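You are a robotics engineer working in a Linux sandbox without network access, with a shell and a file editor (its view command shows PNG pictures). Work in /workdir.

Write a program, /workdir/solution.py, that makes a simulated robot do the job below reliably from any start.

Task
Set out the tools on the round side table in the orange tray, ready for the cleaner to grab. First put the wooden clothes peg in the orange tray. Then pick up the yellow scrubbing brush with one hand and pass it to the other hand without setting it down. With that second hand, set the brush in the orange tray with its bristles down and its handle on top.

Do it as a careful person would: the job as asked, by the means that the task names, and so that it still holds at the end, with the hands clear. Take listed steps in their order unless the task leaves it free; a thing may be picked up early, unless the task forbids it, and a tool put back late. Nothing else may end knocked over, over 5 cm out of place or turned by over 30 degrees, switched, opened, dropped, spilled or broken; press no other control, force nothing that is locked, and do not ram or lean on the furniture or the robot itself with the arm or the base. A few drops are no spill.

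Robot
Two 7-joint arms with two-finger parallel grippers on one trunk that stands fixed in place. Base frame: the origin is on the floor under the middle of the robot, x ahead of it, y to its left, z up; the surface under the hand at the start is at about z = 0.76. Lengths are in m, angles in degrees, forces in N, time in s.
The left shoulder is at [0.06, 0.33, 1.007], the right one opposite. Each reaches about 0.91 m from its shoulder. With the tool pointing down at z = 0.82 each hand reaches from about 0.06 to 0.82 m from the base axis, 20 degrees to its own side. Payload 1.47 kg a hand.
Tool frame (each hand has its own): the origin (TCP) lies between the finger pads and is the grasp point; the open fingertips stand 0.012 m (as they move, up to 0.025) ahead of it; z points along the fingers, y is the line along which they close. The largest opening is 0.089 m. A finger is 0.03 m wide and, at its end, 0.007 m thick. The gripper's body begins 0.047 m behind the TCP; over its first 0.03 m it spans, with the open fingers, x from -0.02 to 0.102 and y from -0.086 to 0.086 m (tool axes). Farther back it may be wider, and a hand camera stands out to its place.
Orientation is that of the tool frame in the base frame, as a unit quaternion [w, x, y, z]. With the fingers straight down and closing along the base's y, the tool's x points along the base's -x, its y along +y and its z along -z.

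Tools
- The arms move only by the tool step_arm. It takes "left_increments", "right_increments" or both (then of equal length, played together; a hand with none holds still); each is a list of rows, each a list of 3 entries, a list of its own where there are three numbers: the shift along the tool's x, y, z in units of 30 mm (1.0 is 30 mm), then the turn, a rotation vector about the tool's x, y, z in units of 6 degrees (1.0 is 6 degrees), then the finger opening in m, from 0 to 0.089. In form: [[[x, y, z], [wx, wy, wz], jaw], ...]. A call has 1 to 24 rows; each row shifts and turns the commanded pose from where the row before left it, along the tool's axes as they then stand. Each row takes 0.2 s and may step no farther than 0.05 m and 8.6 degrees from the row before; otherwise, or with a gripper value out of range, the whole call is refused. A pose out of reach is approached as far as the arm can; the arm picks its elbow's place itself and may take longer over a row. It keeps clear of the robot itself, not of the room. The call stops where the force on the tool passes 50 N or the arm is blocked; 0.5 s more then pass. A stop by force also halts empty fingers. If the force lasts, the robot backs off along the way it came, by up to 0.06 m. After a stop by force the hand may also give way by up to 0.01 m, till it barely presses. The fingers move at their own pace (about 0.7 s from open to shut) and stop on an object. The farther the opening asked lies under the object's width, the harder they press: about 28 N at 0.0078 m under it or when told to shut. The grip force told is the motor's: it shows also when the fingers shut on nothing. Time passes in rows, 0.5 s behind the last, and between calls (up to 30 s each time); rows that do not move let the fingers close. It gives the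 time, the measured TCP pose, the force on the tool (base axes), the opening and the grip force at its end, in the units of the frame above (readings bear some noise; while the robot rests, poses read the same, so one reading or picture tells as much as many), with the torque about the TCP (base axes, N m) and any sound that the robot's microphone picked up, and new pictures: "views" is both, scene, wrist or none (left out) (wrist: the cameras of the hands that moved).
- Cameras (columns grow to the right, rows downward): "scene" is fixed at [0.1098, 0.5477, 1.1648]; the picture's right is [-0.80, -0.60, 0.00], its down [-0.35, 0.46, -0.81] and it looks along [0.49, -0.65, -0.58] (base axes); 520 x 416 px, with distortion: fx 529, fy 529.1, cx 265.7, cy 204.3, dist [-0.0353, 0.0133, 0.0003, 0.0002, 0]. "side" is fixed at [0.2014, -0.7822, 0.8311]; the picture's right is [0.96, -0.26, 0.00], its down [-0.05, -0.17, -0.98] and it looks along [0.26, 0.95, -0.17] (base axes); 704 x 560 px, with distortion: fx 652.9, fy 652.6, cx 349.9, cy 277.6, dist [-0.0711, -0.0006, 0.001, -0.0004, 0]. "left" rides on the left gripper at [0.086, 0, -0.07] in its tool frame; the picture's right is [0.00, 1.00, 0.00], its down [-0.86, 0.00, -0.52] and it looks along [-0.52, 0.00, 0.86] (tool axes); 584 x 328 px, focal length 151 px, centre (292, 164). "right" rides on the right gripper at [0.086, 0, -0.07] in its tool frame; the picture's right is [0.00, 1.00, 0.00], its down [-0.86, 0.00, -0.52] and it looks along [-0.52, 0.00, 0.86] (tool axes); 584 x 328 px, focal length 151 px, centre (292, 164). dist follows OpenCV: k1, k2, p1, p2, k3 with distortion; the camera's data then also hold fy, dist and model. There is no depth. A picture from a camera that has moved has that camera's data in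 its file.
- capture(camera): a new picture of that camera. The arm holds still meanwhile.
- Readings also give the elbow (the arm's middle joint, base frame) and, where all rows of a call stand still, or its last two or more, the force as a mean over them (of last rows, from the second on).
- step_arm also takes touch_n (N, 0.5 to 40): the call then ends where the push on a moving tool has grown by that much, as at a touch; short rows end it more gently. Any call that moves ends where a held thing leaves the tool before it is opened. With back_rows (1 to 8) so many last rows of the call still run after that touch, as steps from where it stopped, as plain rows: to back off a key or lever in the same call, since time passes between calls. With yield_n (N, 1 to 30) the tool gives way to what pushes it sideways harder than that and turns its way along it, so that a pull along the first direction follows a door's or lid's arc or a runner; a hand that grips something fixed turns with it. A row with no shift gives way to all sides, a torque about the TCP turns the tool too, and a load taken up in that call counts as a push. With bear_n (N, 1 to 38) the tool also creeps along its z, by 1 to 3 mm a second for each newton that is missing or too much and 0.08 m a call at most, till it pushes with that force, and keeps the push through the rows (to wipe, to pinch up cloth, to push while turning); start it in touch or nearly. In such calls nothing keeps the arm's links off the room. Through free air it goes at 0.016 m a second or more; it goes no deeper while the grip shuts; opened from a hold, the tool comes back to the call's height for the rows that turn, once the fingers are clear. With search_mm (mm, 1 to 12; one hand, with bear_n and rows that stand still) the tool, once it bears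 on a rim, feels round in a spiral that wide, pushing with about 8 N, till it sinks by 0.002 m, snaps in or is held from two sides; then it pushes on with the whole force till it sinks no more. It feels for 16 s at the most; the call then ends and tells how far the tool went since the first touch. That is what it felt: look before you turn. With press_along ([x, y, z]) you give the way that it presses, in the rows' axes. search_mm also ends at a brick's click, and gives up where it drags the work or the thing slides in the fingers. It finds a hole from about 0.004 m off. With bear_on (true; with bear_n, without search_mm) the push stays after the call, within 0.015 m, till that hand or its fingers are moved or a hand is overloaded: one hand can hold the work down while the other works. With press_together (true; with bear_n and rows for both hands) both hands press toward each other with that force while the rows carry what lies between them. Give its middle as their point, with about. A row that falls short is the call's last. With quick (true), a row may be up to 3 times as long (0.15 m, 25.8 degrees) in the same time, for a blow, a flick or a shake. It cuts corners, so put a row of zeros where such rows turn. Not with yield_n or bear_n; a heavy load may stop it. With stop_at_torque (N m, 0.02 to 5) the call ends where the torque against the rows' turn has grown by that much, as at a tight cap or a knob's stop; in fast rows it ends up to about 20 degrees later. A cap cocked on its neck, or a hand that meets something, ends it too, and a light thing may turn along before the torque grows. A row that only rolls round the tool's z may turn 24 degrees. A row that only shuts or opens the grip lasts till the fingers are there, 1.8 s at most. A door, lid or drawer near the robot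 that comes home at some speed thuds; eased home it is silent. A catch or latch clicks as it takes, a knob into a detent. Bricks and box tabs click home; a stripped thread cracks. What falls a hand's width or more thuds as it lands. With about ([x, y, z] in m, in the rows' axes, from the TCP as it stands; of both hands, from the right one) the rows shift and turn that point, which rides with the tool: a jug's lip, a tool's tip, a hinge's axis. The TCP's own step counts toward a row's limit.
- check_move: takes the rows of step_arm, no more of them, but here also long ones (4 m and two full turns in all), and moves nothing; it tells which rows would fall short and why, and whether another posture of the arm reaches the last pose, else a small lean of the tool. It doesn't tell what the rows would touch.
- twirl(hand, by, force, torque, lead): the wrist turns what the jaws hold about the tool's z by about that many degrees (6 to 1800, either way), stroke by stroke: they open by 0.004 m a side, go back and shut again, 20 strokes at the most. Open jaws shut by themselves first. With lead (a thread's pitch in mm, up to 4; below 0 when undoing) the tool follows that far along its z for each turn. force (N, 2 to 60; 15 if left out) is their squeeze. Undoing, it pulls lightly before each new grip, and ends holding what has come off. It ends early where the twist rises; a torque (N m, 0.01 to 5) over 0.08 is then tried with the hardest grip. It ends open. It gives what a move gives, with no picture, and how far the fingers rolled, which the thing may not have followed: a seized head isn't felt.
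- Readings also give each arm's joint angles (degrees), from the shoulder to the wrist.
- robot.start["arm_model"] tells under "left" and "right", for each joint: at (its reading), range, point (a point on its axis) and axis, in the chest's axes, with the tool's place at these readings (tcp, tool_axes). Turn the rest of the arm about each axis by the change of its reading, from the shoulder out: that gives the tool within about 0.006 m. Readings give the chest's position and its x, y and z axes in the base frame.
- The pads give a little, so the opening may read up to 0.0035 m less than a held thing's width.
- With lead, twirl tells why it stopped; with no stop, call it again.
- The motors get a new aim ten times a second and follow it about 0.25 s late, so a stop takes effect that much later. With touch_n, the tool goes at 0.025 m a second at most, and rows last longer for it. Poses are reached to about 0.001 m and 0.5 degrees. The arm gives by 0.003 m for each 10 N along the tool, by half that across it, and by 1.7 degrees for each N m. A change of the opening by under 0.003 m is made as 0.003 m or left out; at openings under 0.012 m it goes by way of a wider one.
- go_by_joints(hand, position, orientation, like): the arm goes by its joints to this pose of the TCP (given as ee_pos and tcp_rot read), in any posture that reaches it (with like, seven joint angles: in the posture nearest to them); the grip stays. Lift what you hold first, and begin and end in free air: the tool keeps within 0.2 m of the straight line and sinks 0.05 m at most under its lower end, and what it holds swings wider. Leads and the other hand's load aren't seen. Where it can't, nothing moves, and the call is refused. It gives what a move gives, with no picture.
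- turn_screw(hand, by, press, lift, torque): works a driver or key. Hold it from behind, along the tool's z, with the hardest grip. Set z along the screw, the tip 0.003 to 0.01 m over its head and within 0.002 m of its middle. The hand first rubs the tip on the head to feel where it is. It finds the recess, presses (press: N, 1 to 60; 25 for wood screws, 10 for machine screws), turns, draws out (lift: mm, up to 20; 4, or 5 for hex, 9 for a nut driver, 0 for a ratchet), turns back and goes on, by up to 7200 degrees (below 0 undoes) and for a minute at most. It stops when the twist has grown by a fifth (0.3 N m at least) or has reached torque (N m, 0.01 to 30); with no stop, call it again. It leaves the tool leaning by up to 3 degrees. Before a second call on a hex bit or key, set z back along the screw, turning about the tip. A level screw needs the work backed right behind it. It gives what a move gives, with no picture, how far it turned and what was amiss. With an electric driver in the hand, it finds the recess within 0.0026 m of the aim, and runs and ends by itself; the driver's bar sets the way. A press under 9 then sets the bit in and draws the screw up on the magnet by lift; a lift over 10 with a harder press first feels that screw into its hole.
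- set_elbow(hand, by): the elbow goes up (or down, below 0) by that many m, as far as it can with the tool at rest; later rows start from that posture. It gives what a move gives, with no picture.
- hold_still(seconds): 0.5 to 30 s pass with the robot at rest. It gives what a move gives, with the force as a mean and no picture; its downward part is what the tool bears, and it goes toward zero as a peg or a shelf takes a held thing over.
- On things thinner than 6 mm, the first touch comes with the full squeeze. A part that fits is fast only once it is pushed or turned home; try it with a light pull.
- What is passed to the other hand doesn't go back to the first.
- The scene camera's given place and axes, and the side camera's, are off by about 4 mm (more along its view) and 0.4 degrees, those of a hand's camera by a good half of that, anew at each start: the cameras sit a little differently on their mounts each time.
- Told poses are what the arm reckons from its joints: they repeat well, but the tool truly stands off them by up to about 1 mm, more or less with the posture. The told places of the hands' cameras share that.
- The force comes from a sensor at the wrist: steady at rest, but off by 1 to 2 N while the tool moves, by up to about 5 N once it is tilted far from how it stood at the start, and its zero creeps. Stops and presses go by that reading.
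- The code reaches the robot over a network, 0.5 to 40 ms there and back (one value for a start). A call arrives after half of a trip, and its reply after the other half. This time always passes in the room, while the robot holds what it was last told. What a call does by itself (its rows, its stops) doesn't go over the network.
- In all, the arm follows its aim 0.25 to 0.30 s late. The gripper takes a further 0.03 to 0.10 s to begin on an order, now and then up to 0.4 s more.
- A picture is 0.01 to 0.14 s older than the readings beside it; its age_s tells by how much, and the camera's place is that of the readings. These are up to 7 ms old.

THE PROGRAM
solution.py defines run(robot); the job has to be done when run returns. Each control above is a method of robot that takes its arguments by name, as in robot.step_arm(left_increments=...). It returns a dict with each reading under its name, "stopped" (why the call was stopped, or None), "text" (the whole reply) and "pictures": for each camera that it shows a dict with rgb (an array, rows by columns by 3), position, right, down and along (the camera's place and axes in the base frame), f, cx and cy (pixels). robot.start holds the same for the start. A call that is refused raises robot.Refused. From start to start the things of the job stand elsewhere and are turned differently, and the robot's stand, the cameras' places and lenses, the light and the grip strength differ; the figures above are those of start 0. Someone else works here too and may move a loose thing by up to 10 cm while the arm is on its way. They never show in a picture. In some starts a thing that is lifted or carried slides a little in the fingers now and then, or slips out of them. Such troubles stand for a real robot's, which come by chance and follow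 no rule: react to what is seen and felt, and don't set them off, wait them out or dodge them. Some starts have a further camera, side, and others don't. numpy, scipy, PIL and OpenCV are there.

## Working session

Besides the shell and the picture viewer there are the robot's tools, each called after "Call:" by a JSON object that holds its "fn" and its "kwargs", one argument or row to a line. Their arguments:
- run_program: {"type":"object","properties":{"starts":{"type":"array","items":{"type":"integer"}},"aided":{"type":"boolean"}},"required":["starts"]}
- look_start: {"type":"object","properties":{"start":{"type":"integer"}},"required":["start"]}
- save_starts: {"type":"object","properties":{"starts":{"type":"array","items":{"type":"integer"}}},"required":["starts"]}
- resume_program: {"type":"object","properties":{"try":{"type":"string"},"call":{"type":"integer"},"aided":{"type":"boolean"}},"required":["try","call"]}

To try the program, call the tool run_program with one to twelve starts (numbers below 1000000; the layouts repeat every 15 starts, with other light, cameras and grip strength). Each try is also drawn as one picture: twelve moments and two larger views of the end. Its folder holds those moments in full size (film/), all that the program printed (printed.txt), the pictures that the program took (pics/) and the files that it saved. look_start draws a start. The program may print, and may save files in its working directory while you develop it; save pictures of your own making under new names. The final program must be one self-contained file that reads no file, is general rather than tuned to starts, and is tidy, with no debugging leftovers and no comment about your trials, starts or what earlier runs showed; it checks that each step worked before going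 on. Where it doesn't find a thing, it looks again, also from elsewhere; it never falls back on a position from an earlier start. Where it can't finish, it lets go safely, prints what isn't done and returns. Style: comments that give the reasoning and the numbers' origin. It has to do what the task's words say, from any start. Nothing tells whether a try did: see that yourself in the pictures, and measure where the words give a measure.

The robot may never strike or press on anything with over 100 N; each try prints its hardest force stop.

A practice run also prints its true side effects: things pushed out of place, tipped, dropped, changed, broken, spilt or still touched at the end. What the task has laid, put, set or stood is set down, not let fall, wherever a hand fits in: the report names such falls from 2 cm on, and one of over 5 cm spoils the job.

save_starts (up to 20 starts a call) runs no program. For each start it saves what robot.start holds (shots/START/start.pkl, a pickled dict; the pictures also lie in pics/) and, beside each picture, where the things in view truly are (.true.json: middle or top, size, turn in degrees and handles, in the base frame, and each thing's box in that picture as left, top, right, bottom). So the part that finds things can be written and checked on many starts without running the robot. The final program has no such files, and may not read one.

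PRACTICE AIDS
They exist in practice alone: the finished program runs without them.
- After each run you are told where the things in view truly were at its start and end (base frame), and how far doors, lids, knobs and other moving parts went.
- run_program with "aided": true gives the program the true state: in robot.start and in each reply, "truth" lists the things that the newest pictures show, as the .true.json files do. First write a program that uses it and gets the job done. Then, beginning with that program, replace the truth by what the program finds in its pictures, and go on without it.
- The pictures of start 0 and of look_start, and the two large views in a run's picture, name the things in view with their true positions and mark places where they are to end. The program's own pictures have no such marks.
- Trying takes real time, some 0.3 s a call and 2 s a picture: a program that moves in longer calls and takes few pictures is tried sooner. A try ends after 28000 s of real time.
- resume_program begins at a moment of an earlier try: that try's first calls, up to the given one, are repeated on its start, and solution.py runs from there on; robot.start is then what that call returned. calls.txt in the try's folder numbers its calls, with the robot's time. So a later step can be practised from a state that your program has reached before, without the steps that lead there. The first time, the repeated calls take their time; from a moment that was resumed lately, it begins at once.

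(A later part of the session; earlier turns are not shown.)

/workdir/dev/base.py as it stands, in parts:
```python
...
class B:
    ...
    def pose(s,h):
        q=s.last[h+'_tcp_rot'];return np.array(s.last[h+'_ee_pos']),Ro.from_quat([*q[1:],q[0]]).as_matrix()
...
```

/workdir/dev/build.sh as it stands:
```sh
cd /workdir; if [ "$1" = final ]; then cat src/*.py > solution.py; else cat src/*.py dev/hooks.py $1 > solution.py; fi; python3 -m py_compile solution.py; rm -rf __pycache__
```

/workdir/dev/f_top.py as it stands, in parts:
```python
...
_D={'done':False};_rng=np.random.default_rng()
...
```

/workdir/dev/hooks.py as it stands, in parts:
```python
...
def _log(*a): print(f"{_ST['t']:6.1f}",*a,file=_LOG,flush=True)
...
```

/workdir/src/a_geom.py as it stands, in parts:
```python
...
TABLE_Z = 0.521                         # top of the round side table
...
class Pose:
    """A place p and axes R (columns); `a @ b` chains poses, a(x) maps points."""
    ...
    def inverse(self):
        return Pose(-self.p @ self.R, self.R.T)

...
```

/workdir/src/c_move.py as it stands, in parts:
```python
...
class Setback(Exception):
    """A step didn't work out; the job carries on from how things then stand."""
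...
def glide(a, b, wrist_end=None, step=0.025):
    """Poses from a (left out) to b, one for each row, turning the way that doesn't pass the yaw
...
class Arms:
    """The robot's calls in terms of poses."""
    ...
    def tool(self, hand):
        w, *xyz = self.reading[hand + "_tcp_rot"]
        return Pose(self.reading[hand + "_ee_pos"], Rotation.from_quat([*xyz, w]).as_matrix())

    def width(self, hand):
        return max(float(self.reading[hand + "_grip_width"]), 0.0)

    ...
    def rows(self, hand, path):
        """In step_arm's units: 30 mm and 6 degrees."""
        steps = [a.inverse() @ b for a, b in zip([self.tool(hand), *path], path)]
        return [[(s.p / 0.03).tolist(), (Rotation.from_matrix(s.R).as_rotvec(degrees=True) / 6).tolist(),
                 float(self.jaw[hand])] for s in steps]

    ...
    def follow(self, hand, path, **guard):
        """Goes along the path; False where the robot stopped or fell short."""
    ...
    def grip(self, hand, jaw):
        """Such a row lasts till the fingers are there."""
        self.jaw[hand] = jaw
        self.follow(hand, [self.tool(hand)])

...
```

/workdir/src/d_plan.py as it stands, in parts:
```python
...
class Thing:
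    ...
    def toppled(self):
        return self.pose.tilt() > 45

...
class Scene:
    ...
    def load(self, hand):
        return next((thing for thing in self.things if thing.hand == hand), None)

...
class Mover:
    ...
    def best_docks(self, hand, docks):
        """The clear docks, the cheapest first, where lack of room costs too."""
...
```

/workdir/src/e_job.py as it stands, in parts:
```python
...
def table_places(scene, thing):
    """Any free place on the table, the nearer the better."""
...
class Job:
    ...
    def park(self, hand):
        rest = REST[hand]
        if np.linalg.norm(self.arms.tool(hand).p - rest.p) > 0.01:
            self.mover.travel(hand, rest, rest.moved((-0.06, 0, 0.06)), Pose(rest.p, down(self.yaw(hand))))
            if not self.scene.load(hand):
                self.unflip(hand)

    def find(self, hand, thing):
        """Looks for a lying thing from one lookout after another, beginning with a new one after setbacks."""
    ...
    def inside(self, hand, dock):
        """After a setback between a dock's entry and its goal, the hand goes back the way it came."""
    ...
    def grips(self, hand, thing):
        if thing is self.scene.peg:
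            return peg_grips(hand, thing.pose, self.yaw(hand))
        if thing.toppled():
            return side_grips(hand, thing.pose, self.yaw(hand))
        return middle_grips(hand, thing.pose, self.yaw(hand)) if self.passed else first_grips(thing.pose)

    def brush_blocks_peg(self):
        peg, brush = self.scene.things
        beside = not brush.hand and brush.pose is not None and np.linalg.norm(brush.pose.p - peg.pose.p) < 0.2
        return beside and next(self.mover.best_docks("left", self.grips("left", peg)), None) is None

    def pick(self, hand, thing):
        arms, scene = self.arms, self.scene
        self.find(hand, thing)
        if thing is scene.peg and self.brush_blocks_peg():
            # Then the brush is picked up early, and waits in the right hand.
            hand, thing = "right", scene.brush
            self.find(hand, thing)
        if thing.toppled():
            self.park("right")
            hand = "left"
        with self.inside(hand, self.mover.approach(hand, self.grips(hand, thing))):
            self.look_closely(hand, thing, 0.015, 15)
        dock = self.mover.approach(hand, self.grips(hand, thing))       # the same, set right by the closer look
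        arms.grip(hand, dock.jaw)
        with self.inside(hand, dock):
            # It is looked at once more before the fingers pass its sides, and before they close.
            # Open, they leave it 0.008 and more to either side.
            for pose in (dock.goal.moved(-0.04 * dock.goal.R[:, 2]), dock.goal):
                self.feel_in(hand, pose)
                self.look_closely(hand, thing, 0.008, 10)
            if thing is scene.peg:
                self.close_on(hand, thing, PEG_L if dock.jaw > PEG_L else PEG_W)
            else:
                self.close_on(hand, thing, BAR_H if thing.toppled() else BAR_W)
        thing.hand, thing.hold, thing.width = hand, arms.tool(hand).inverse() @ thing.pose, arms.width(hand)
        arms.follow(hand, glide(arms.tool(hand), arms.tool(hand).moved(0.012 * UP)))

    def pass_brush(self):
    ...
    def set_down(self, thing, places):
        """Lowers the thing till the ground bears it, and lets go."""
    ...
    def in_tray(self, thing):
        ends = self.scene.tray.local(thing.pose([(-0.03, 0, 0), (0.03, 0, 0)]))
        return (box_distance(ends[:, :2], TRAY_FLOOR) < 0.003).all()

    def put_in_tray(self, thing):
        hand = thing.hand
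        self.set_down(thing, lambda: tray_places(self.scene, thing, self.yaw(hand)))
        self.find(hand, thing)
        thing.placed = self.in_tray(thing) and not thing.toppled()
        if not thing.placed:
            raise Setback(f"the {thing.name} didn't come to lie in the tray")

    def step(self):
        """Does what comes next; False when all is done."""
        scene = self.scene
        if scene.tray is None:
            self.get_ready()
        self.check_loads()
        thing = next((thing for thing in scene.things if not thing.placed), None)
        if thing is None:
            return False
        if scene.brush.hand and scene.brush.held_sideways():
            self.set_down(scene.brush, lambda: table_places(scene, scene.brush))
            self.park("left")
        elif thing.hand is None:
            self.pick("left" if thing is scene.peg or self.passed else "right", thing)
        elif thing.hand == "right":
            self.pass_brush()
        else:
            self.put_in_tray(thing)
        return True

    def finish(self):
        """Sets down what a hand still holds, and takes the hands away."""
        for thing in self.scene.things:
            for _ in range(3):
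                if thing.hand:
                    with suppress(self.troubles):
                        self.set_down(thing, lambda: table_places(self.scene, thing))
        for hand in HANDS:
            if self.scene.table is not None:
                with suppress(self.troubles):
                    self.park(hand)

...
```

```bash
cd /workdir && cat src/c_move.py src/d_plan.py
```

```text
# ---------------------------------------------------------------------------
# Moving
# ---------------------------------------------------------------------------
class Setback(Exception):
    """A step didn't work out; the job carries on from how things then stand."""


def down(yaw, pitch=0.0, roll=0.0):
    """Tool axes with the fingers down and the camera's side towards `yaw`. The hand
    leans sideways by `roll`, and to the camera's side by `pitch`."""
    return turn("z", yaw) @ turn("x", 180 + roll) @ turn("y", -pitch)


def lean_and_yaw(R):
    """Tool axes as a turn about the vertical, followed by a lean (a rotation vector)."""
    axis = np.cross(-UP, R[:, 2])
    lean = axis / max(np.linalg.norm(axis), 1e-9) * np.arccos(np.clip(-R[2, 2], -1, 1))
    return lean, heading(Rotation.from_rotvec(-lean).apply(R[:, 0]))


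def glide(a, b, wrist_end=None, step=0.025):
    """Poses from a (left out) to b, one for each row, turning the way that doesn't pass the yaw
    `wrist_end`, else the short way. A row may turn by 8.6 degrees; these turn by 7 at most."""
    (lean_a, yaw_a), (lean_b, yaw_b) = lean_and_yaw(a.R), lean_and_yaw(b.R)
    swing = wrap(yaw_b - yaw_a) if wrist_end is None else wrap(yaw_b, wrist_end) - wrap(yaw_a, wrist_end)
    turning = np.hypot(swing, np.degrees(np.linalg.norm(lean_b - lean_a))) * 1.1
    count = int(np.ceil(max(np.linalg.norm(b.p - a.p) / step, turning / 7, 1)))
    return [Pose(a.p + t * (b.p - a.p),
                 Rotation.from_rotvec(lean_a + t * (lean_b - lean_a)).as_matrix() @ down(yaw_a + t * swing))
            for t in np.arange(1, count + 1) / count]


def through(*poses):
    """The glides from each of these poses to the next."""
    return [pose for a, b in zip(poses, poses[1:]) if a is not b for pose in glide(a, b)]


class Arms:
    """The robot's calls in terms of poses."""

    def __init__(self, robot):
        self.robot, self.reading = robot, robot.start
        self.jaw = {hand: min(self.width(hand), 0.089) for hand in HANDS}

    def tool(self, hand):
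        w, *xyz = self.reading[hand + "_tcp_rot"]
        return Pose(self.reading[hand + "_ee_pos"], Rotation.from_quat([*xyz, w]).as_matrix())

    def width(self, hand):
        return max(float(self.reading[hand + "_grip_width"]), 0.0)

    def shape(self, hand):
        return hand_shape(self.width(hand)).at(self.tool(hand))

    def picture(self, hand):
        return self.robot.capture(camera=hand)["pictures"][hand]

    def rows(self, hand, path):
        """In step_arm's units: 30 mm and 6 degrees."""
        steps = [a.inverse() @ b for a, b in zip([self.tool(hand), *path], path)]
        return [[(s.p / 0.03).tolist(), (Rotation.from_matrix(s.R).as_rotvec(degrees=True) / 6).tolist(),
                 float(self.jaw[hand])] for s in steps]

    def reaches(self, hand, path):
        picks = np.unique(np.linspace(0, len(path) - 1, 24).round().astype(int))
        reply = self.robot.check_move(**{hand + "_increments": self.rows(hand, [path[k] for k in picks])})
        return "every row is in reach" in reply["text"]

    def follow(self, hand, path, **guard):
        """Goes along the path; False where the robot stopped or fell short."""
        for first in range(0, len(path), 24):
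            part = path[first:first + 24]
            self.reading = self.robot.step_arm(**{hand + "_increments": self.rows(hand, part)}, **guard)
            lag = part[-1].inverse() @ self.tool(hand)
            if self.reading["stopped"] or np.linalg.norm(lag.p) > 0.005 or angle_of(lag.R) > 3:
                return False
        return True

    def grip(self, hand, jaw):
        """Such a row lasts till the fingers are there."""
        self.jaw[hand] = jaw
        self.follow(hand, [self.tool(hand)])

    def is_flipped(self, hand):
        """With its second or sixth joint bent the other way, an arm doesn't reach all of the table."""
        joints = self.reading[hand + "_joint angles"]
        return joints[1] < 0 or joints[5] < 0

    def change_posture(self, hand, pose, joints):
        *xyz, w = Rotation.from_matrix(pose.R).as_quat().tolist()
        self.reading = self.robot.go_by_joints(hand=hand, position=pose.p.tolist(), orientation=[w, *xyz], like=joints)


# ---------------------------------------------------------------------------
# What is where, and ways that keep clear of it
# ---------------------------------------------------------------------------
# The counter overhangs the side table. Its boxes are given from the floor under the
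# table's middle, with x towards the counter, whose edge runs at 45 degrees to the robot.
ROOM_AXES = turn("z", -45)
FURNITURE = np.array([
    [(0.087, -0.390, 0.735), (0.900, 0.390, 0.760)],       # the counter's top
    [(0.126, -0.350, 0.670), (0.900, 0.350, 0.760)],       # its apron
    [(0.126, -0.330, 0.000), (0.190, -0.275, 0.760)],      # its front legs
    [(0.126, 0.275, 0.000), (0.190, 0.330, 0.760)],
    [(-0.900, 0.340, 0.000), (0.900, 0.900, 2.000)]])      # the wall
ROOMY = 0.010       # room to spare beyond the margins; the cameras place things to about 0.003
SAG = 0.015         # more for the carried brush, which may slide or swing in the fingers

# From the arm's joints: where the elbows tend to stand over the table, and the yaw at
# which the camera then faces the forearm. There the last joint's range ends.
ELBOW = {"left": (0.32, 0.45, 1.02), "right": (0.32, -0.45, 1.00)}
WRIST_END = {"left": 105, "right": 262}

# A way in: from `entry` the tool goes straight to `goal`, with the fingers `jaw` apart.
# Having let go there, the empty hand leaves by the poses in `way_out`.
Dock = namedtuple("Dock", "cost entry goal jaw way_out", defaults=[()])


def other(hand):
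    return HANDS[hand == "left"]


class Thing:
    def __init__(self, name, shape, least):
        self.name, self.shape, self.least = name, shape, least      # the least mark that counts as seen
        self.pose, self.seen = None, False      # where it last lay; whether the last look showed it
        self.hand = self.hold = self.width = None       # its holder, its pose in that tool's frame
        self.placed = False

    def toppled(self):
        return self.pose.tilt() > 45

    def held_sideways(self):
        """Whether the fingers close along what should be its vertical."""
        return abs(self.hold.R[1, 2]) > 0.9


class Scene:
    """What the pictures have shown so far."""

    def __init__(self, arms):
        self.arms = arms
        self.table = self.tray = self.bottle = None
        self.things = self.peg, self.brush = Thing("peg", PEG, PEG_SCORE), Thing("brush", BRUSH, BRUSH_MATCH)
        self.gains, self.votes = {}, 0

    def load(self, hand):
        return next((thing for thing in self.things if thing.hand == hand), None)

    def pose_of(self, thing):
        return self.arms.tool(thing.hand) @ thing.hold if thing.hand else thing.pose

    def covers(self):
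        """What may hide the peg, beside the hands."""
        shapes = [] if self.bottle is None else [bottle_shape(self.bottle)]
        if self.pose_of(self.brush) is not None:
            shapes.append(BRUSH.at(self.pose_of(self.brush)))
        return sum(shapes, NOTHING)

    def views(self, *hands):
        robot = self.arms.shape("left") + self.arms.shape("right")
        views = [View(hand, self.arms.picture(hand), robot, self.gains.get(hand, (1, 1, 1))) for hand in hands]
        if self.table is None:
            self.table = find_table(views)
        for view in views:
            if self.table is not None and view.hand not in self.gains:
                gains = view.white_balance(self.table)
                if gains is not None:
                    self.gains[view.hand] = gains
                    view.classify(gains)
        return views

    def nearby(self, views, thing):
        """The best pose close to where the thing lay, and its mark."""
        if thing is self.brush:
            return refit_brush(views, thing.pose)
        return find_peg(views, thing.pose.p, 0.025, self.covers(), self.tray)

    def anywhere(self, views, thing):
        if thing is self.brush:
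            return find_brush(views, self.table, self.tray)
        return find_peg(views, self.table, TABLE_R, self.covers(), self.tray)

    def place_shows(self, views, thing):
        """Whether three quarters of where the thing lay are in a picture, lit and not hidden."""
        points = thing.pose(thing.shape.balls()[0])
        covers = self.covers() if thing is self.peg else NOTHING
        shown = [~view.hidden(points, view.robot + covers, 0.005) & ~behind_wall(view, points, self.tray)
                 & (view.sample(view.val, points) > 0.1) for view in views]
        return np.any(shown, axis=0).mean() > 0.75

    def look(self, *hands):
        """Takes in all that these hands' cameras show. What they don't show is taken to be where it was."""
        views = self.views(*hands)
        tray = None if self.table is None else find_tray(views, self.table, self.tray)
        if tray is not None:
            # Views from several sides add up to the bottle's place; old ones fade.
            self.tray, self.votes = tray, 0.8 * self.votes + bottle_votes(views, tray)
            self.bottle = tray(BOTTLE_SPOTS[self.votes.argmax()]) if self.votes.max() > 10 else None
        if self.tray is None:
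            return
        for thing in (self.brush, self.peg):        # the brush first, since it may hide the peg
            if thing.hand is None:
                self.locate(views, thing)
            elif thing is self.brush:
                hold, mark = find_held_brush(views, self.arms.tool(thing.hand), thing.hold)
                thing.hold = hold if mark > thing.least else thing.hold

    def locate(self, views, thing):
        """A thing is taken to lie elsewhere only where that fits plainly better. For the
        peg, which has look-alikes, its old place must also be seen to be empty."""
        pose, mark = (None, 0) if thing.pose is None else self.nearby(views, thing)
        if mark < thing.least + 0.3 and (thing.pose is None or thing is self.brush or self.place_shows(views, thing)):
            other_pose, other_mark = self.anywhere(views, thing)
            if other_mark > mark + (0.1 if thing is self.brush else 0.25):
                pose, mark = other_pose, other_mark
        thing.seen = mark > thing.least
        thing.pose = pose if thing.seen else thing.pose

    def confirm(self, views, thing, metres, degrees):
        """Sets the thing's pose right from a close look. False where it shows farther
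        off than this, or its place shows empty; what can't be seen hasn't moved."""
        pose, mark = self.nearby(views, thing)
        if mark > thing.least and alike(pose, thing.pose, metres, degrees):
            thing.pose = pose
            return True
        if thing is self.brush and pose is not None:        # deep shadow may take part of its outline
            return mark > thing.least / 2 and alike(pose, thing.pose, metres, degrees)
        return mark <= thing.least and not self.place_shows(views, thing)

    def gaps(self, hand, points):
        """From each point to the nearest thing that the hand mustn't touch, less a margin for that thing."""
        local = (points - self.table * (1, 1, 0)) @ ROOM_AXES
        gaps = [box_distance(local - (low + high) / 2, (high - low) / 2) - 0.008 for low, high in FURNITURE]
        if self.tray is not None:
            local = self.tray.local(points)
            wall = np.array([TRAY_RIM[0] - TRAY_FLOOR[0], TRAY_H]) / 2      # half its section, flare included
            section = np.c_[box_distance(local[:, :2], TRAY_FLOOR, 0.01), local[:, 2]]
            gaps.append(box_distance(section - wall, wall) - 0.002)
        if self.bottle is not None:
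            gaps.append(bottle_shape(self.bottle).distance(points) - 0.008)     # hard to see, easy to knock over
        rest = self.arms.shape(other(hand))
        for thing in self.things:
            if thing.hand != hand and self.pose_of(thing) is not None:
                rest += thing.shape.at(self.pose_of(thing))
        return np.min([*gaps, rest.distance(points) - 0.002], axis=0)


def alike(a, b, metres, degrees):
    """Whether two poses of a long thing agree, whichever end of it counts as the front."""
    return np.linalg.norm(a.p - b.p) < metres and abs(wrap(a.yaw() - b.yaw(), -90, 180)) < degrees


def arm_balls(hand, pose):
    """The wrist's housing and the forearm: they begin 0.247 behind the TCP, 0.076 towards the elbow."""
    towards = unit(pose.local(ELBOW[hand]) * (1, 1, 0) + 1e-9)
    wrist = pose(0.076 * towards + (0, 0, -0.247))
    return wrist + np.outer((0, 0.06, 0.12, 0.18, 0.24), unit(ELBOW[hand] - wrist)), (0.062, 0.055, 0.05, 0.05, 0.05)


def wrist_cost(hand, pose):
    """Next to nothing, but near the end of the last joint's range."""
    spare = abs(wrap(lean_and_yaw(pose.R)[1] - WRIST_END[hand]))
    return np.inf if spare < 10 else 3 * ramp(spare, 35, 10)


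class Mover:
    """Plans and makes the hands' moves through free air."""

    def __init__(self, arms, scene):
        self.arms, self.scene = arms, scene
        self.failed = []        # tool poses at which something went wrong

    def body(self, hand, jaw=None):
        """The hand and what it holds, each as balls in the tool's frame."""
        load = self.scene.load(hand)
        shapes = [hand_shape(self.arms.width(hand) if jaw is None else jaw)]
        return [shape.balls() for shape in shapes + ([load.shape.at(load.hold)] if load else [])]

    def clearance(self, hand, poses, body):
        """The least room at these poses for each part of the body; the arm counts with the hand."""
        parts = [[(pose(centres), radii) for pose in poses] for centres, radii in body]
        parts[0] += [arm_balls(hand, pose) for pose in poses]
        room = []
        for part in parts:
            points, radii = map(np.concatenate, zip(*part))
            # Fingers and loads are meant to come close to the table, so it only mustn't be cut into.
            depth = (points[:, 2] - radii).min() - TABLE_Z
            room.append(min((self.scene.gaps(hand, points) - radii).min(), depth if depth < -0.002 else np.inf))
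        return np.array(room)

    def route(self, hand, goal, share):
        """The shortest path that keeps this share of the usual room, or None.

        At either end it may rise, draw away from the counter or go along it, away from the tray.
        """
        start, body = self.arms.tool(hand), self.body(hand)
        wanted = share * np.array([ROOMY, ROOMY + SAG * (self.scene.brush.hand == hand)])[:len(body)]

        def clear(poses, room):
            return (self.clearance(hand, poses, body) >= room).all()

        def exits(end):
            """Poses near an end, each with the room that the rest of the way has to keep."""
            near = np.minimum(self.clearance(hand, [end], body), wanted) - 0.002
            found = [(end, near)]
            for (x, y), z in product(((0, 0), (-0.06, 0), (-0.14, 0), (0, -0.09)),
                                     (0, 0.02, 0.045, 0.07, 0.11, 0.17, 0.25)):
                via = end.moved(ROOM_AXES @ (x, y, z))
                if (x or y or z) and clear([via], wanted) and clear(glide(end, via, step=0.015), near):
                    found.append((via, wanted - 0.002))
            return found

        def length(pair):
            (a, room_a), (b, room_b) = pair
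            legs = np.linalg.norm(np.diff([start.p, a.p, b.p, goal.p], axis=0), axis=1)
            # A tight spot is better left by an exit than by the whole way being as tight.
            return legs.sum() + 20 * (wanted - np.minimum(room_a, room_b)).max() * min(legs[1] / 0.1, 1)

        for (a, room_a), (b, room_b) in sorted(product(exits(start), exits(goal)), key=length):
            middle = glide(a, b, WRIST_END[hand])
            if clear(middle, np.minimum(room_a, room_b)):
                return through(start, a) + middle + through(b, goal)
        return None

    def failures(self, goal):
        return sum(np.linalg.norm(goal.p - old.p) < 0.02 and angle_of(goal.R.T @ old.R) < 25 for old in self.failed)

    def best_docks(self, hand, docks):
        """The clear docks, the cheapest first, where lack of room costs too."""
        docks, bodies = list(docks), {}
        queue = [(dock.cost + wrist_cost(hand, dock.goal) + 1.5 * self.failures(dock.goal), False, k)
                 for k, dock in enumerate(docks)]
        heapq.heapify(queue)
        while queue and queue[0][0] < np.inf:
            cost, rated, k = heapq.heappop(queue)
            dock = docks[k]
            if rated:
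                yield dock
                continue
            if dock.jaw not in bodies:
                bodies[dock.jaw] = self.body(hand, dock.jaw)
            room = self.clearance(hand, [dock.entry, *glide(dock.entry, dock.goal)], bodies[dock.jaw]).min()
            if room >= 0 and dock.way_out:
                room = min(room, *self.clearance(hand, through(dock.goal, *dock.way_out), bodies[dock.jaw][:1]))
            if room >= 0:
                heapq.heappush(queue, (cost + 6 * ramp(room, ROOMY, 0) ** 2, True, k))

    def approach(self, hand, docks):
        """Goes to the entry of the best dock that there is a way to, and returns that dock."""
        docks = list(docks)
        for share in (1, 0.3):
            for dock in islice(self.best_docks(hand, docks), 16):
                path = self.route(hand, dock.entry, share)
                if path and self.arms.reaches(hand, path + through(dock.entry, dock.goal, *dock.way_out)):
                    if not self.arms.follow(hand, path):
                        self.failed.append(dock.goal)
                        raise Setback(f"the {hand} hand stopped on its way")
                    return dock
        raise Setback(f"the {hand} hand finds no clear way")

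    def travel(self, hand, *poses):
        """Goes to the first of these poses that it can."""
        self.approach(hand, [Dock(k, pose, pose, self.arms.width(hand)) for k, pose in enumerate(poses)])
```

```bash
cd /workdir && cat dev/hooks.py dev/f_drop.py dev/f_top.py dev/summ.py dev/ev2.sh; ls; ls runs | tail -5
```

```text
# ---- dev hooks
import time as _time, pickle as _pk, traceback as _tb
_LOG=open('log.txt','w');_ST={'t':0,'truth':{},'n':0};_SH=[]
def _log(*a): print(f"{_ST['t']:6.1f}",*a,file=_LOG,flush=True)
def _f(p): return 'None' if p is None else f"{(p.p*1000).round().astype(int).tolist()} y{p.yaw():.0f} t{p.tilt():.0f}"
def _tf(p):
    l,y=lean_and_yaw(p.R);return f"{(p.p*1000).round().astype(int).tolist()} y{y%360:.0f} l{np.degrees(np.linalg.norm(l)):.0f}"
def _err(name,p):
    t=_ST['truth'].get(name)
    if t is None or p is None:return _f(p)
    c=p((0,0,.042)) if 'brush' in name else p.p
    return f"err{((c-t['centre'])*1000).round().astype(int).tolist()} y{wrap(p.yaw()-t['yaw'],*((-180,360) if 'brush' in name else (-90,180))):.0f} t{p.tilt():.0f}/{t['tilt']}"
class _Rob:
    def __init__(s,r): s.r=r;s.start=r.start;s.Refused=r.Refused;s.note(r.start)
    def note(s,d):
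        _ST['t']=d.get('t',_ST['t'])
        for t in d.get('truth',[]):
            if t['name'] in('clothes peg','scrubbing brush','plastic tray','spray bottle'):_ST['truth'][t['name']]=t
    def __getattr__(s,n):
        def call(**k):
            d=getattr(s.r,n)(**k);s.note(d);_ST['n']+=1
            if n=='check_move':
                if 'every row is in reach' not in d['text']:_log('  check',d['text'][:260])
            elif n!='capture':
                h='left' if 'left_increments' in k or k.get('hand')=='left' else 'right'
                w,*x=d[h+'_tcp_rot'];P=Pose(d[h+'_ee_pos'],Rotation.from_quat([*x,w]).as_matrix())
                snd=[l for l in d['text'].split('\n') if 'sound' in l or 'heard' in l]
                _log(f"  #{_ST['n']}",h[0],len(k.get(h+'_increments',[])),_tf(P),'w',round(d[h+'_grip_width']*1000,1),'F',np.round(d[h+'_wrist_force']).astype(int).tolist(),np.round(d[h+'_joint angles']).astype(int).tolist(),'e',round(d[h+'_elbow'][2],2),(d['stopped'] or '')[:130],*snd)
            return d
        return call
def _wrapf(name,fmt):
    f=globals()[name]
    def g(*a,**k):
        r=f(*a,**k);_log('   ',name,''.join(v.hand[0] for v in a[0]),fmt(r,a));return r
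    globals()[name]=g
_wrapf('find_peg',lambda r,a:f"{_err('clothes peg',r[0])} s{r[1]:.2f}")
_wrapf('find_brush',lambda r,a:f"{_err('scrubbing brush',r[0])} m{r[1]:.2f}")
_wrapf('refit_brush',lambda r,a:f"{_err('scrubbing brush',r[0])} m{r[1]:.2f}")
_wrapf('find_held_brush',lambda r,a:f"{_err('scrubbing brush',a[1]@r[0])} m{r[1]:.2f} was {_err('scrubbing brush',a[1]@a[2])}")
_wrapf('find_tray',lambda r,a:_err('plastic tray',r))
_wrapf('find_table',lambda r,a:r)
def _wrapm(cls,name):
    f=getattr(cls,name)
    def g(s,*a,**k):
        _log(name,*[getattr(x,'name',x) for x in a if isinstance(x,(str,Thing))])
        try:return f(s,*a,**k)
        except Setback as e:_log('SETBACK',e);raise
    setattr(cls,name,g)
for _n in('pick','pass_brush','put_in_tray','set_down'):_wrapm(Job,_n)
_ap=Mover.approach
def _approach(s,hand,docks):
    t=_time.process_time();d=_ap(s,hand,docks)
    _log('  dock',hand[0],f"c{d.cost:.1f}",_tf(d.goal),'jaw',round(d.jaw,3),'room',round(1000*s.clearance(hand,[d.entry,*glide(d.entry,d.goal)],s.body(hand,d.jaw)).min()),f"cpu{_time.process_time()-t:.1f}");return d
Mover.approach=_approach
_vw=Scene.views
def _views(s,*hands):
    pics={};pf=s.arms.picture
    def pic(h):pics[h]=pf(h);return pics[h]
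    s.arms.picture=pic;v=_vw(s,*hands);del s.arms.picture
    rd={k:x for k,x in s.arms.reading.items() if k not in('pictures','text','truth')}
    P=lambda p:None if p is None else (p.p,p.R)
    _SH.append(dict(rd,pictures=pics,truth=dict(_ST['truth']),gains=dict(s.gains),table=s.table,tray=P(s.tray),bottle=s.bottle,things=[(t.hand,P(t.hold),P(t.pose)) for t in s.things]))
    _log('  view',len(_SH)-1);return v
Scene.views=_views
_run=run
def run(robot):
    try:_run(_Rob(robot))
    finally:_pk.dump(_SH,open('views.pkl','wb'))

# practice fault: open the fingers once, part of the way along a carry of the brush
_fo=Arms.follow;_D={'done':False}
_rng=np.random.default_rng()
_bp=Job.brush_blocks_peg
_init=Job.__init__
def _i(s,r):_init(s,r);_D['job']=s;_D['who']='left' if _rng.random()<.75 else 'right'
Job.__init__=_i
def _follow(s,hand,path,**g):
    j=_D['job'];th=j.scene.brush
    if not _D['done'] and th.hand==hand==_D['who'] and len(path)>5 and not g:
        _D['done']=True;k=int(_rng.integers(2,len(path)));rows=s.rows(hand,path[:min(k+2,24)])
        for r in rows[k-1:]:r[2]=.034
        s.reading=s.robot.step_arm(**{hand+'_increments':rows});s.reading=s.robot.hold_still(seconds=1);s.grip(hand,0.0)
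        _log('DROP',k,len(path));return False
    return _fo(s,hand,path,**g)
Arms.follow=_follow
STEPS=16

# practice fault: roll the held brush over low above the table and let it go
_D={'done':False};_rng=np.random.default_rng()
_st=Job.step
def _step(s):
    th=s.scene.brush
    if not _D['done'] and th.hand=='right':
        _D['done']=True;h=th.hand;s.park(other(h))
        docks=[]
        for _ in range(600):
            x,y=s.scene.table[:2]+_rng.uniform((-.2,-.17),(-.02,.03))
            P=resting_brush(x,y,TABLE_Z+.012,_rng.uniform(0,360),_rng.choice((-1,1))*56)
            g=P@th.hold.inverse()
            if g.R[2,2]<-.25 and g.R[0,2]>-.1:docks.append(Dock(_rng.random(),g.moved(.04*UP),g,.06))
        d=s.mover.approach(h,docks);s.arms.follow(h,glide(s.arms.tool(h),d.goal))
        s.arms.grip(h,.08);t=s.arms.tool(h);s.arms.follow(h,glide(t,t.moved(-.04*t.R[:,2]+.05*UP)));s.arms.grip(h,0.0);_log('DROP')
        s.passed=_rng.random()<.6
    return _st(s)
Job.step=_step
STEPS=14
import sys,glob,re
for d in sorted(glob.glob(f'runs/{sys.argv[1]}*'),key=lambda d:(d[:8],int(d.split('start')[1]))):
    try:L=open(d+'/log.txt').read().split('\n')
    except OSError:continue
    out=[];stage=''
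    for l in L:
        w=l.split()
        if len(w)<2:continue
        if w[1] in('pick','pass_brush','put_in_tray'):stage=w[1][:4]+(w[-1][0] if w[1]!='pass_brush' else '')
        if w[1]=='SETBACK':out.append(f"[{w[0]} {' '.join(w[2:])}]")
        if w[1]=='check':out.append(f"chk@{w[0]}")
        if 'stopped' in l and 'as much as' not in l and 'changed by' not in l and w[1][0]=='#':out.append(f"STOP@{w[0]}")
        if 'sound' in l or 'heard' in l:out.append(f"snd@{w[0]}")
        m=re.search(r'room (-?\d+)',l)
        if m and int(m[1])<6:out.append(f"room{m[1]}@{stage}")
        m=re.search(r'(find_peg|find_brush|refit_brush|find_held_brush) (\w+) err\[(-?\d+), (-?\d+), (-?\d+)\] y(-?\d+) t(\d+)/(\d+) [sm](-?[\d.]+)',l)
        if m:
            e=max(abs(int(m[k])) for k in(3,4,5));sc=float(m[9]);ok=sc>(.45 if 'peg' in m[1] else .6)
            if ok and (e>7 or abs(int(m[6]))>7 or abs(int(m[7])-int(m[8]))>7):out.append(f"{m[1][5:]}:{e}mm,y{m[6]},t{m[7]}/{m[8]},s{sc}@{w[0]}")
            if not ok and 'brush' in m[1] and stage not in('pickp','put_p'):out.append(f"low {m[1][5:]} {sc}@{w[0]}")
        if 'find_tray' in l and 'err' in l and max(map(abs,eval(re.search(r'\[.*?\]',l)[0])[:2]))>7:out.append('tray '+' '.join(w[3:]))
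        if 'find_bottle' in l and ('None' in l or max(map(abs,eval(re.search(r'\[.*?\]',l)[0])[:2]))>6):out.append('bottle '+' '.join(w[3:]))
    print(d[5:],L[-2].split()[0],' '.join(out))
# short account of what happened after the practice drop
for d in runs/$1*; do echo "== $d $(tail -1 $d/printed.txt)"; grep -A900 DROP $d/log.txt | grep -E "SETBACK|^ *[0-9.]+ (pick|set_down|pass_brush|put_in_tray)|find_brush|check|stopped" | grep -v "as much as" | sed -E 's/ +/ /g; s/err\[/[/; s/hand would fall short.*\(row [0-9]+:/CHK/; s/; short.*//' | cut -c1-${2:-70} | uniq | head -${3:-16} | tr '\n' '|'; echo; done
dev
pics
runs
shots
solution.py
src
start0
020_start150
020_start151
020_start152
020_start153
020_start154
```

```bash
cd /workdir && cp -r src dev/src_bak3 && python3 - <<'EOF'
import re
p='src/e_job.py';s=open(p).read()

s=s.replace('''    def brush_blocks_peg(self):
        peg, brush = self.scene.things
        beside = not brush.hand and brush.pose is not None and np.linalg.norm(brush.pose.p - peg.pose.p) < 0.2
        return beside and next(self.mover.best_docks("left", self.grips("left", peg)), None) is None

    def pick(self, hand, thing):
        arms, scene = self.arms, self.scene
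        self.find(hand, thing)
        if thing is scene.peg and self.brush_blocks_peg():
            # Then the brush is picked up early, and waits in the right hand.
            hand, thing = "right", scene.brush
            self.find(hand, thing)
        if thing.toppled():
            self.park("right")
            hand = "left"
        with self.inside(''','''    def hemmed_in(self, hand, thing):
        return next(self.mover.best_docks(hand, self.grips(hand, thing)), None) is None

    def fetch(self, hand, thing):
        """Finds the thing and picks it up, or else what is in its way."""
        peg, brush = self.scene.things
        self.find(hand, thing)
        if hand == "left" and self.hemmed_in(hand, thing):
            if self.in_tray(thing) and not thing.toppled():
                thing.placed = True         # it has slipped out there, and no hand fits in to set it better
                return
            if not self.passed and brush.pose is not None and np.linalg.norm(brush.pose.p - peg.pose.p) < 0.2:
                hand, thing = "right", brush        # picked up early, it waits in that hand
                self.find(hand, thing)
        if thing.toppled():
            self.park("right")
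            hand = "left"
        self.pick(hand, thing)

    def pick(self, hand, thing):
        arms, scene = self.arms, self.scene
        with self.inside(''')

s=s.replace('''        thing.hand, thing.hold, thing.width = hand, arms.tool(hand).inverse() @ thing.pose, arms.width(hand)
''','''        thing.hand, thing.hold, thing.width = hand, arms.tool(hand).inverse() @ thing.pose, arms.width(hand)
        thing.pose = None
''')

s=s.replace('''        thing.placed = self.in_tray(thing) and not thing.toppled()
        if not thing.placed:
            raise Setback(f"the {thing.name} didn't come to lie in the tray")
''','''        thing.placed = True
        for each in self.scene.things:      # what was there before has to be there still
            if each.placed and (each.toppled() or not self.in_tray(each)):
                each.placed = False
                raise Setback(f"the {each.name} doesn't lie in the tray as it should")
''')
s=s.replace('''            self.pick("left" if thing is scene.peg or self.passed else "right", thing)''','''            self.fetch("left" if thing is scene.peg or self.passed else "right", thing)''')

s=s.replace('''    def finish(self):
        """Sets down what a hand still holds, and takes the hands away."""
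        for thing in self.scene.things:
            for _ in range(3):
                if thing.hand:
                    with suppress(self.troubles):
                        self.set_down(thing, lambda: table_places(self.scene, thing))
''','''    def let_go(self, thing):
        """The last resort: straight down by feel. It lets go only where something bears the thing."""
        arms, hand, above = self.arms, thing.hand, self.arms.tool(thing.hand)
        arms.follow(hand, glide(above, Pose((*above.p[:2], TABLE_Z - 0.01), above.R), step=0.005), touch_n=4)
        if arms.reading["stopped"]:
            arms.grip(hand, min(thing.width + 0.02, 0.089))
            thing.hand = None
        arms.follow(hand, glide(arms.tool(hand), above))

    def finish(self):
        """Sets down what a hand still holds, and takes the hands away."""
        for thing, attempt in product(self.scene.things, range(4)):
            with suppress(self.troubles):
                if thing.hand and attempt < 3:
                    self.set_down(thing, lambda: table_places(self.scene, thing))
                elif thing.hand:
                    self.let_go(thing)
''')
open(p,'w').write(s)
EOF
grep -n "\.pose\b" src/d_plan.py src/e_job.py | cut -c1-150
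```

```text
src/d_plan.py:35:        self.pose, self.seen = None, False      # where it last lay; whether the last look showed it
src/d_plan.py:40:        return self.pose.tilt() > 45
src/d_plan.py:60:        return self.arms.tool(thing.hand) @ thing.hold if thing.hand else thing.pose
src/d_plan.py:85:            return refit_brush(views, thing.pose)
src/d_plan.py:86:        return find_peg(views, thing.pose.p, 0.025, self.covers(), self.tray)
src/d_plan.py:95:        points = thing.pose(thing.shape.balls()[0])
src/d_plan.py:121:        pose, mark = (None, 0) if thing.pose is None else self.nearby(views, thing)
src/d_plan.py:122:        if mark < thing.least + 0.3 and (thing.pose is None or thing is self.brush or self.place_shows(views, thing)):
src/d_plan.py:127:        thing.pose = pose if thing.seen else thing.pose
src/d_plan.py:133:        if mark > thing.least and alike(pose, thing.pose, metres, degrees):
src/d_plan.py:134:            thing.pose = pose
src/d_plan.py:137:            return mark > thing.least / 2 and alike(pose, thing.pose, metres, degrees)
src/e_job.py:206:        poses.insert(0 if thing.pose is not None and self.in_tray(thing) else 1, over_tray)
src/e_job.py:215:        thing.pose = None
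src/e_job.py:222:                thing.hand, thing.pose, thing.seen = None, None, False
src/e_job.py:251:        if thing is scene.peg and scene.brush.pose is not None:
src/e_job.py:252:            known = scene.brush.pose
src/e_job.py:255:            scene.brush.pose = known
src/e_job.py:261:            return peg_grips(hand, thing.pose, self.yaw(hand))
src/e_job.py:263:            return side_grips(hand, thing.pose, self.yaw(hand))
src/e_job.py:264:        return middle_grips(hand, thing.pose, self.yaw(hand)) if self.passed else first_grips(thing.pose)
src/e_job.py:277:            if not self.passed and brush.pose is not None and np.linalg.norm(brush.pose.p - peg.pose.p) < 0.2:
src/e_job.py:301:        thing.hand, thing.hold, thing.width = hand, arms.tool(hand).inverse() @ thing.pose, arms.width(hand)
src/e_job.py:302:        thing.pose = None
src/e_job.py:349:        thing.pose, thing.hand = flat_pose(*lies.p[:2], z, lies.yaw()), None
src/e_job.py:354:        ends = self.scene.tray.local(thing.pose([(-0.03, 0, 0), (0.03, 0, 0)]))
```

```bash
cd /workdir && sed -i "s/for _n in('pick','pass_brush'/for _n in('fetch','pass_brush'/" dev/hooks.py && sed -i "s/_log(name,\*\[getattr/_log(name.replace('fetch','pick'),*[getattr/" dev/hooks.py && sed -i '/_bp=Job.brush_blocks_peg/d' dev/f_drop.py && cat > dev/f_block.py <<'EOF'

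# practice: behave once as if the brush lay in the way of the peg
_hi=Job.hemmed_in;_B={'n':0}
def _h(s,hand,thing):
    _B['n']+=1
    if _B['n']==1:_log('DROP (pretend blocked)');return True
    return _hi(s,hand,thing)
Job.hemmed_in=_h
STEPS=12
EOF
cat > dev/f_pegdrop.py <<'EOF'

# practice fault: open the fingers once, part of the way along a carry of the peg
_fo=Arms.follow;_D={'done':False}
_rng=np.random.default_rng()
_init=Job.__init__
def _i(s,r):_init(s,r);_D['job']=s
Job.__init__=_i
def _follow(s,hand,path,**g):
    j=_D['job'];th=j.scene.peg
    if not _D['done'] and th.hand==hand and len(path)>5 and not g:
        _D['done']=True;path=path[:24];k=int(_rng.integers(2,len(path)+1));rows=s.rows(hand,path[:k+2])
        for r in rows[k-1:]:r[2]=.024
        s.reading=s.robot.step_arm(**{hand+'_increments':rows});s.reading=s.robot.hold_still(seconds=1);s.grip(hand,0.0)
        _log('DROP',k,len(path));return False
    return _fo(s,hand,path,**g)
Arms.follow=_follow
STEPS=14
EOF
sh dev/build.sh dev/f_block.py; python3 - <<'EOF'
import json,glob,numpy as np
for s in range(15):
    f=glob.glob(f'/workdir/shots/{s}/**/*scene*.true.json',recursive=True)
    T={}
    for g in glob.glob(f'/workdir/shots/{s}/**/*.true.json',recursive=True):
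        d=json.load(open(g))
        for t in (d if isinstance(d,list) else d.get('things',[])):T[t['name']]=t
    try:print(s,round(float(np.linalg.norm(np.subtract(T['clothes peg']['centre'],T['scrubbing brush']['centre'])[:2])),3),end='; ')
    except Exception as e:print(s,'?',list(T)[:3],end='; ')
EOF
```

```text
0 0.175; 1 0.17; 2 0.057; 3 0.118; 4 0.12; 5 0.106; 6 0.152; 7 0.151; 8 0.069; 9 0.147; 10 0.122; 11 0.094; 12 0.159; 13 0.108; 14 0.106; 
```

Call:
{"fn": "run_program", "kwargs": {
  "starts": [158,161,167,170],
  "aided": true
}}

```text
start 158: the program ran to its end; ended at 138 s after 115 calls; force stops 0; side effects: none; picture: runs/021_start158/film.png
truly, at the start (base frame, m): clothes peg middle [0.529, 0.0, 0.526], turned -51.0 degrees; orange tray top [0.643, 0.12, 0.524], turned -57.0 degrees; scrubbing brush middle [0.482, -0.05, 0.563], turned -55.0 degrees; plastic tray middle [0.643, 0.12, 0.543], turned -57.0 degrees; spray head middle [0.748, 0.077, 0.621], turned 62.0 degrees; clear spray bottle trigger middle [0.74, 0.061, 0.675], turned to -0.0 degrees (shut 0.0, open 20.0); spray bottle middle [0.752, 0.084, 0.596], turned 62.0 degrees
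truly, at the end (base frame, m): clothes peg middle [0.644, 0.196, 0.529], turned -57.0 degrees; orange tray top [0.644, 0.12, 0.524], turned -57.0 degrees; scrubbing brush middle [0.619, 0.106, 0.566], turned 122.0 degrees; plastic tray middle [0.644, 0.12, 0.543], turned -57.0 degrees; spray head middle [0.748, 0.077, 0.621], turned 62.0 degrees; clear spray bottle trigger middle [0.74, 0.061, 0.675], turned to -0.0 degrees (shut 0.0, open 20.0); spray bottle middle [0.752, 0.084, 0.596], turned 62.0 degrees
truly, parts that move: clear spray bottle trigger turns from 0 (shut) to 20 (open) degrees: -0 at the start, -0 to -0 on the way, -0 at the end; floor bin lid turns from 0 (shut) to 98 (open) degrees: -0 at the start, -0 to -0 on the way, -0 at the end
Done.

start 161: the program ran to its end; ended at 128 s after 107 calls; force stops 0; side effects: none; picture: runs/021_start161/film.png
truly, at the start (base frame, m): clothes peg middle [0.516, -0.059, 0.526], turned -155.0 degrees; orange tray top [0.664, 0.1, 0.524], turned -57.0 degrees; scrubbing brush middle [0.527, -0.152, 0.563], turned -144.0 degrees; spray head middle [0.769, 0.056, 0.621], turned 62.0 degrees; clear spray bottle trigger middle [0.76, 0.04, 0.675], turned to -0.0 degrees (shut 0.0, open 20.0); plastic tray middle [0.664, 0.1, 0.543], turned -57.0 degrees; spray bottle middle [0.773, 0.064, 0.596], turned 62.0 degrees; round side table middle [0.677, -0.032, 0.261], turned -45.0 degrees
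truly, at the end (base frame, m): clothes peg middle [0.673, 0.158, 0.529], turned 139.0 degrees; orange tray top [0.664, 0.1, 0.524], turned -57.0 degrees; scrubbing brush middle [0.646, 0.086, 0.566], turned -56.0 degrees; plastic tray middle [0.664, 0.1, 0.543], turned -57.0 degrees; spray head middle [0.769, 0.056, 0.621], turned 62.0 degrees; clear spray bottle trigger middle [0.76, 0.04, 0.675], turned to -0.0 degrees (shut 0.0, open 20.0)
truly, parts that move: clear spray bottle trigger turns from 0 (shut) to 20 (open) degrees: -0 at the start, -0 to -0 on the way, -0 at the end; floor bin lid turns from 0 (shut) to 98 (open) degrees: -0 at the start, -0 to -0 on the way, -0 at the end
Done.

start 167: the program ran to its end; ended at 152 s after 135 calls; force stops 0; side effects: none; picture: runs/021_start167/film.png
truly, at the start (base frame, m): clothes peg middle [0.559, -0.085, 0.526], turned -39.0 degrees; orange tray top [0.626, 0.137, 0.524], turned -57.0 degrees; scrubbing brush middle [0.51, -0.114, 0.563], turned -45.0 degrees; spray head middle [0.731, 0.094, 0.621], turned 62.0 degrees; clear spray bottle trigger middle [0.723, 0.078, 0.675], turned to -0.0 degrees (shut 0.0, open 20.0); plastic tray middle [0.626, 0.137, 0.543], turned -57.0 degrees; spray bottle middle [0.735, 0.101, 0.596], turned 62.0 degrees; round side table middle [0.639, 0.006, 0.261], turned -45.0 degrees
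truly, at the end (base frame, m): clothes peg middle [0.635, 0.203, 0.529], turned -42.0 degrees; orange tray top [0.626, 0.137, 0.524], turned -57.0 degrees; scrubbing brush middle [0.608, 0.126, 0.566], turned 123.0 degrees; spray head middle [0.731, 0.094, 0.621], turned 62.0 degrees; plastic tray middle [0.626, 0.137, 0.543], turned -57.0 degrees; clear spray bottle trigger middle [0.723, 0.078, 0.675], turned to -0.0 degrees (shut 0.0, open 20.0); spray bottle middle [0.735, 0.101, 0.596], turned 62.0 degrees
truly, parts that move: clear spray bottle trigger turns from 0 (shut) to 20 (open) degrees: -0 at the start, -0 to -0 on the way, -0 at the end; floor bin lid turns from 0 (shut) to 98 (open) degrees: -0 at the start, -0 to -0 on the way, -0 at the end
Setback: the brush has moved.
Setback: the brush has moved.
Done.

start 170: the program ran to its end; ended at 127 s after 111 calls; force stops 0; side effects: none; picture: runs/021_start170/film.png
truly, at the start (base frame, m): clothes peg middle [0.466, -0.023, 0.526], turned -44.0 degrees; orange tray top [0.566, 0.128, 0.524], turned -57.0 degrees; scrubbing brush middle [0.368, -0.063, 0.563], turned -53.0 degrees; spray head middle [0.671, 0.084, 0.621], turned 62.0 degrees; clear spray bottle trigger middle [0.662, 0.068, 0.675], turned to -0.0 degrees (shut 0.0, open 20.0); spray bottle middle [0.675, 0.091, 0.596], turned 62.0 degrees; plastic tray middle [0.566, 0.128, 0.543], turned -57.0 degrees; round side table middle [0.578, -0.004, 0.261], turned -45.0 degrees
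truly, at the end (base frame, m): clothes peg middle [0.573, 0.187, 0.529], turned -41.0 degrees; orange tray top [0.566, 0.128, 0.524], turned -57.0 degrees; scrubbing brush middle [0.54, 0.114, 0.566], turned 123.0 degrees; spray head middle [0.671, 0.084, 0.621], turned 62.0 degrees; clear spray bottle trigger middle [0.662, 0.068, 0.675], turned to -0.0 degrees (shut 0.0, open 20.0); plastic tray middle [0.566, 0.128, 0.543], turned -57.0 degrees; spray bottle middle [0.675, 0.091, 0.596], turned 62.0 degrees
truly, parts that move: clear spray bottle trigger turns from 0 (shut) to 20 (open) degrees: -0 at the start, -0 to -0 on the way, -0 at the end; floor bin lid turns from 0 (shut) to 98 (open) degrees: -0 at the start, -0 to -0 on the way, -0 at the end
Done.
```

```bash
cd /workdir && python3 dev/summ.py 021; sh dev/build.sh dev/f_pegdrop.py
```

```text
021_start158 138.4 
021_start161 127.8 brush:8mm,y0,t0/0,s0.77@12.7 low held_brush 0.58@84.2 peg:10mm,y-6,t0/0,s0.65@106.6
021_start167 151.6 low brush 0.58@4.6 peg:8mm,y0,t0/0,s0.8@9.0 [25.6 the brush has moved] [38.1 the brush has moved] _brush:8mm,y-0,t0/0,s0.99@45.0 _brush:8mm,y0,t0/0,s1.0@50.0 low _brush 0.55@78.7 low brush 0.55@78.7 low _brush 0.53@82.3 brush:8mm,y-2,t0/0,s0.87@82.3 peg:9mm,y1,t0/0,s0.47@103.5 peg:9mm,y0,t0/0,s0.47@103.5
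021_start170 127.3 
```

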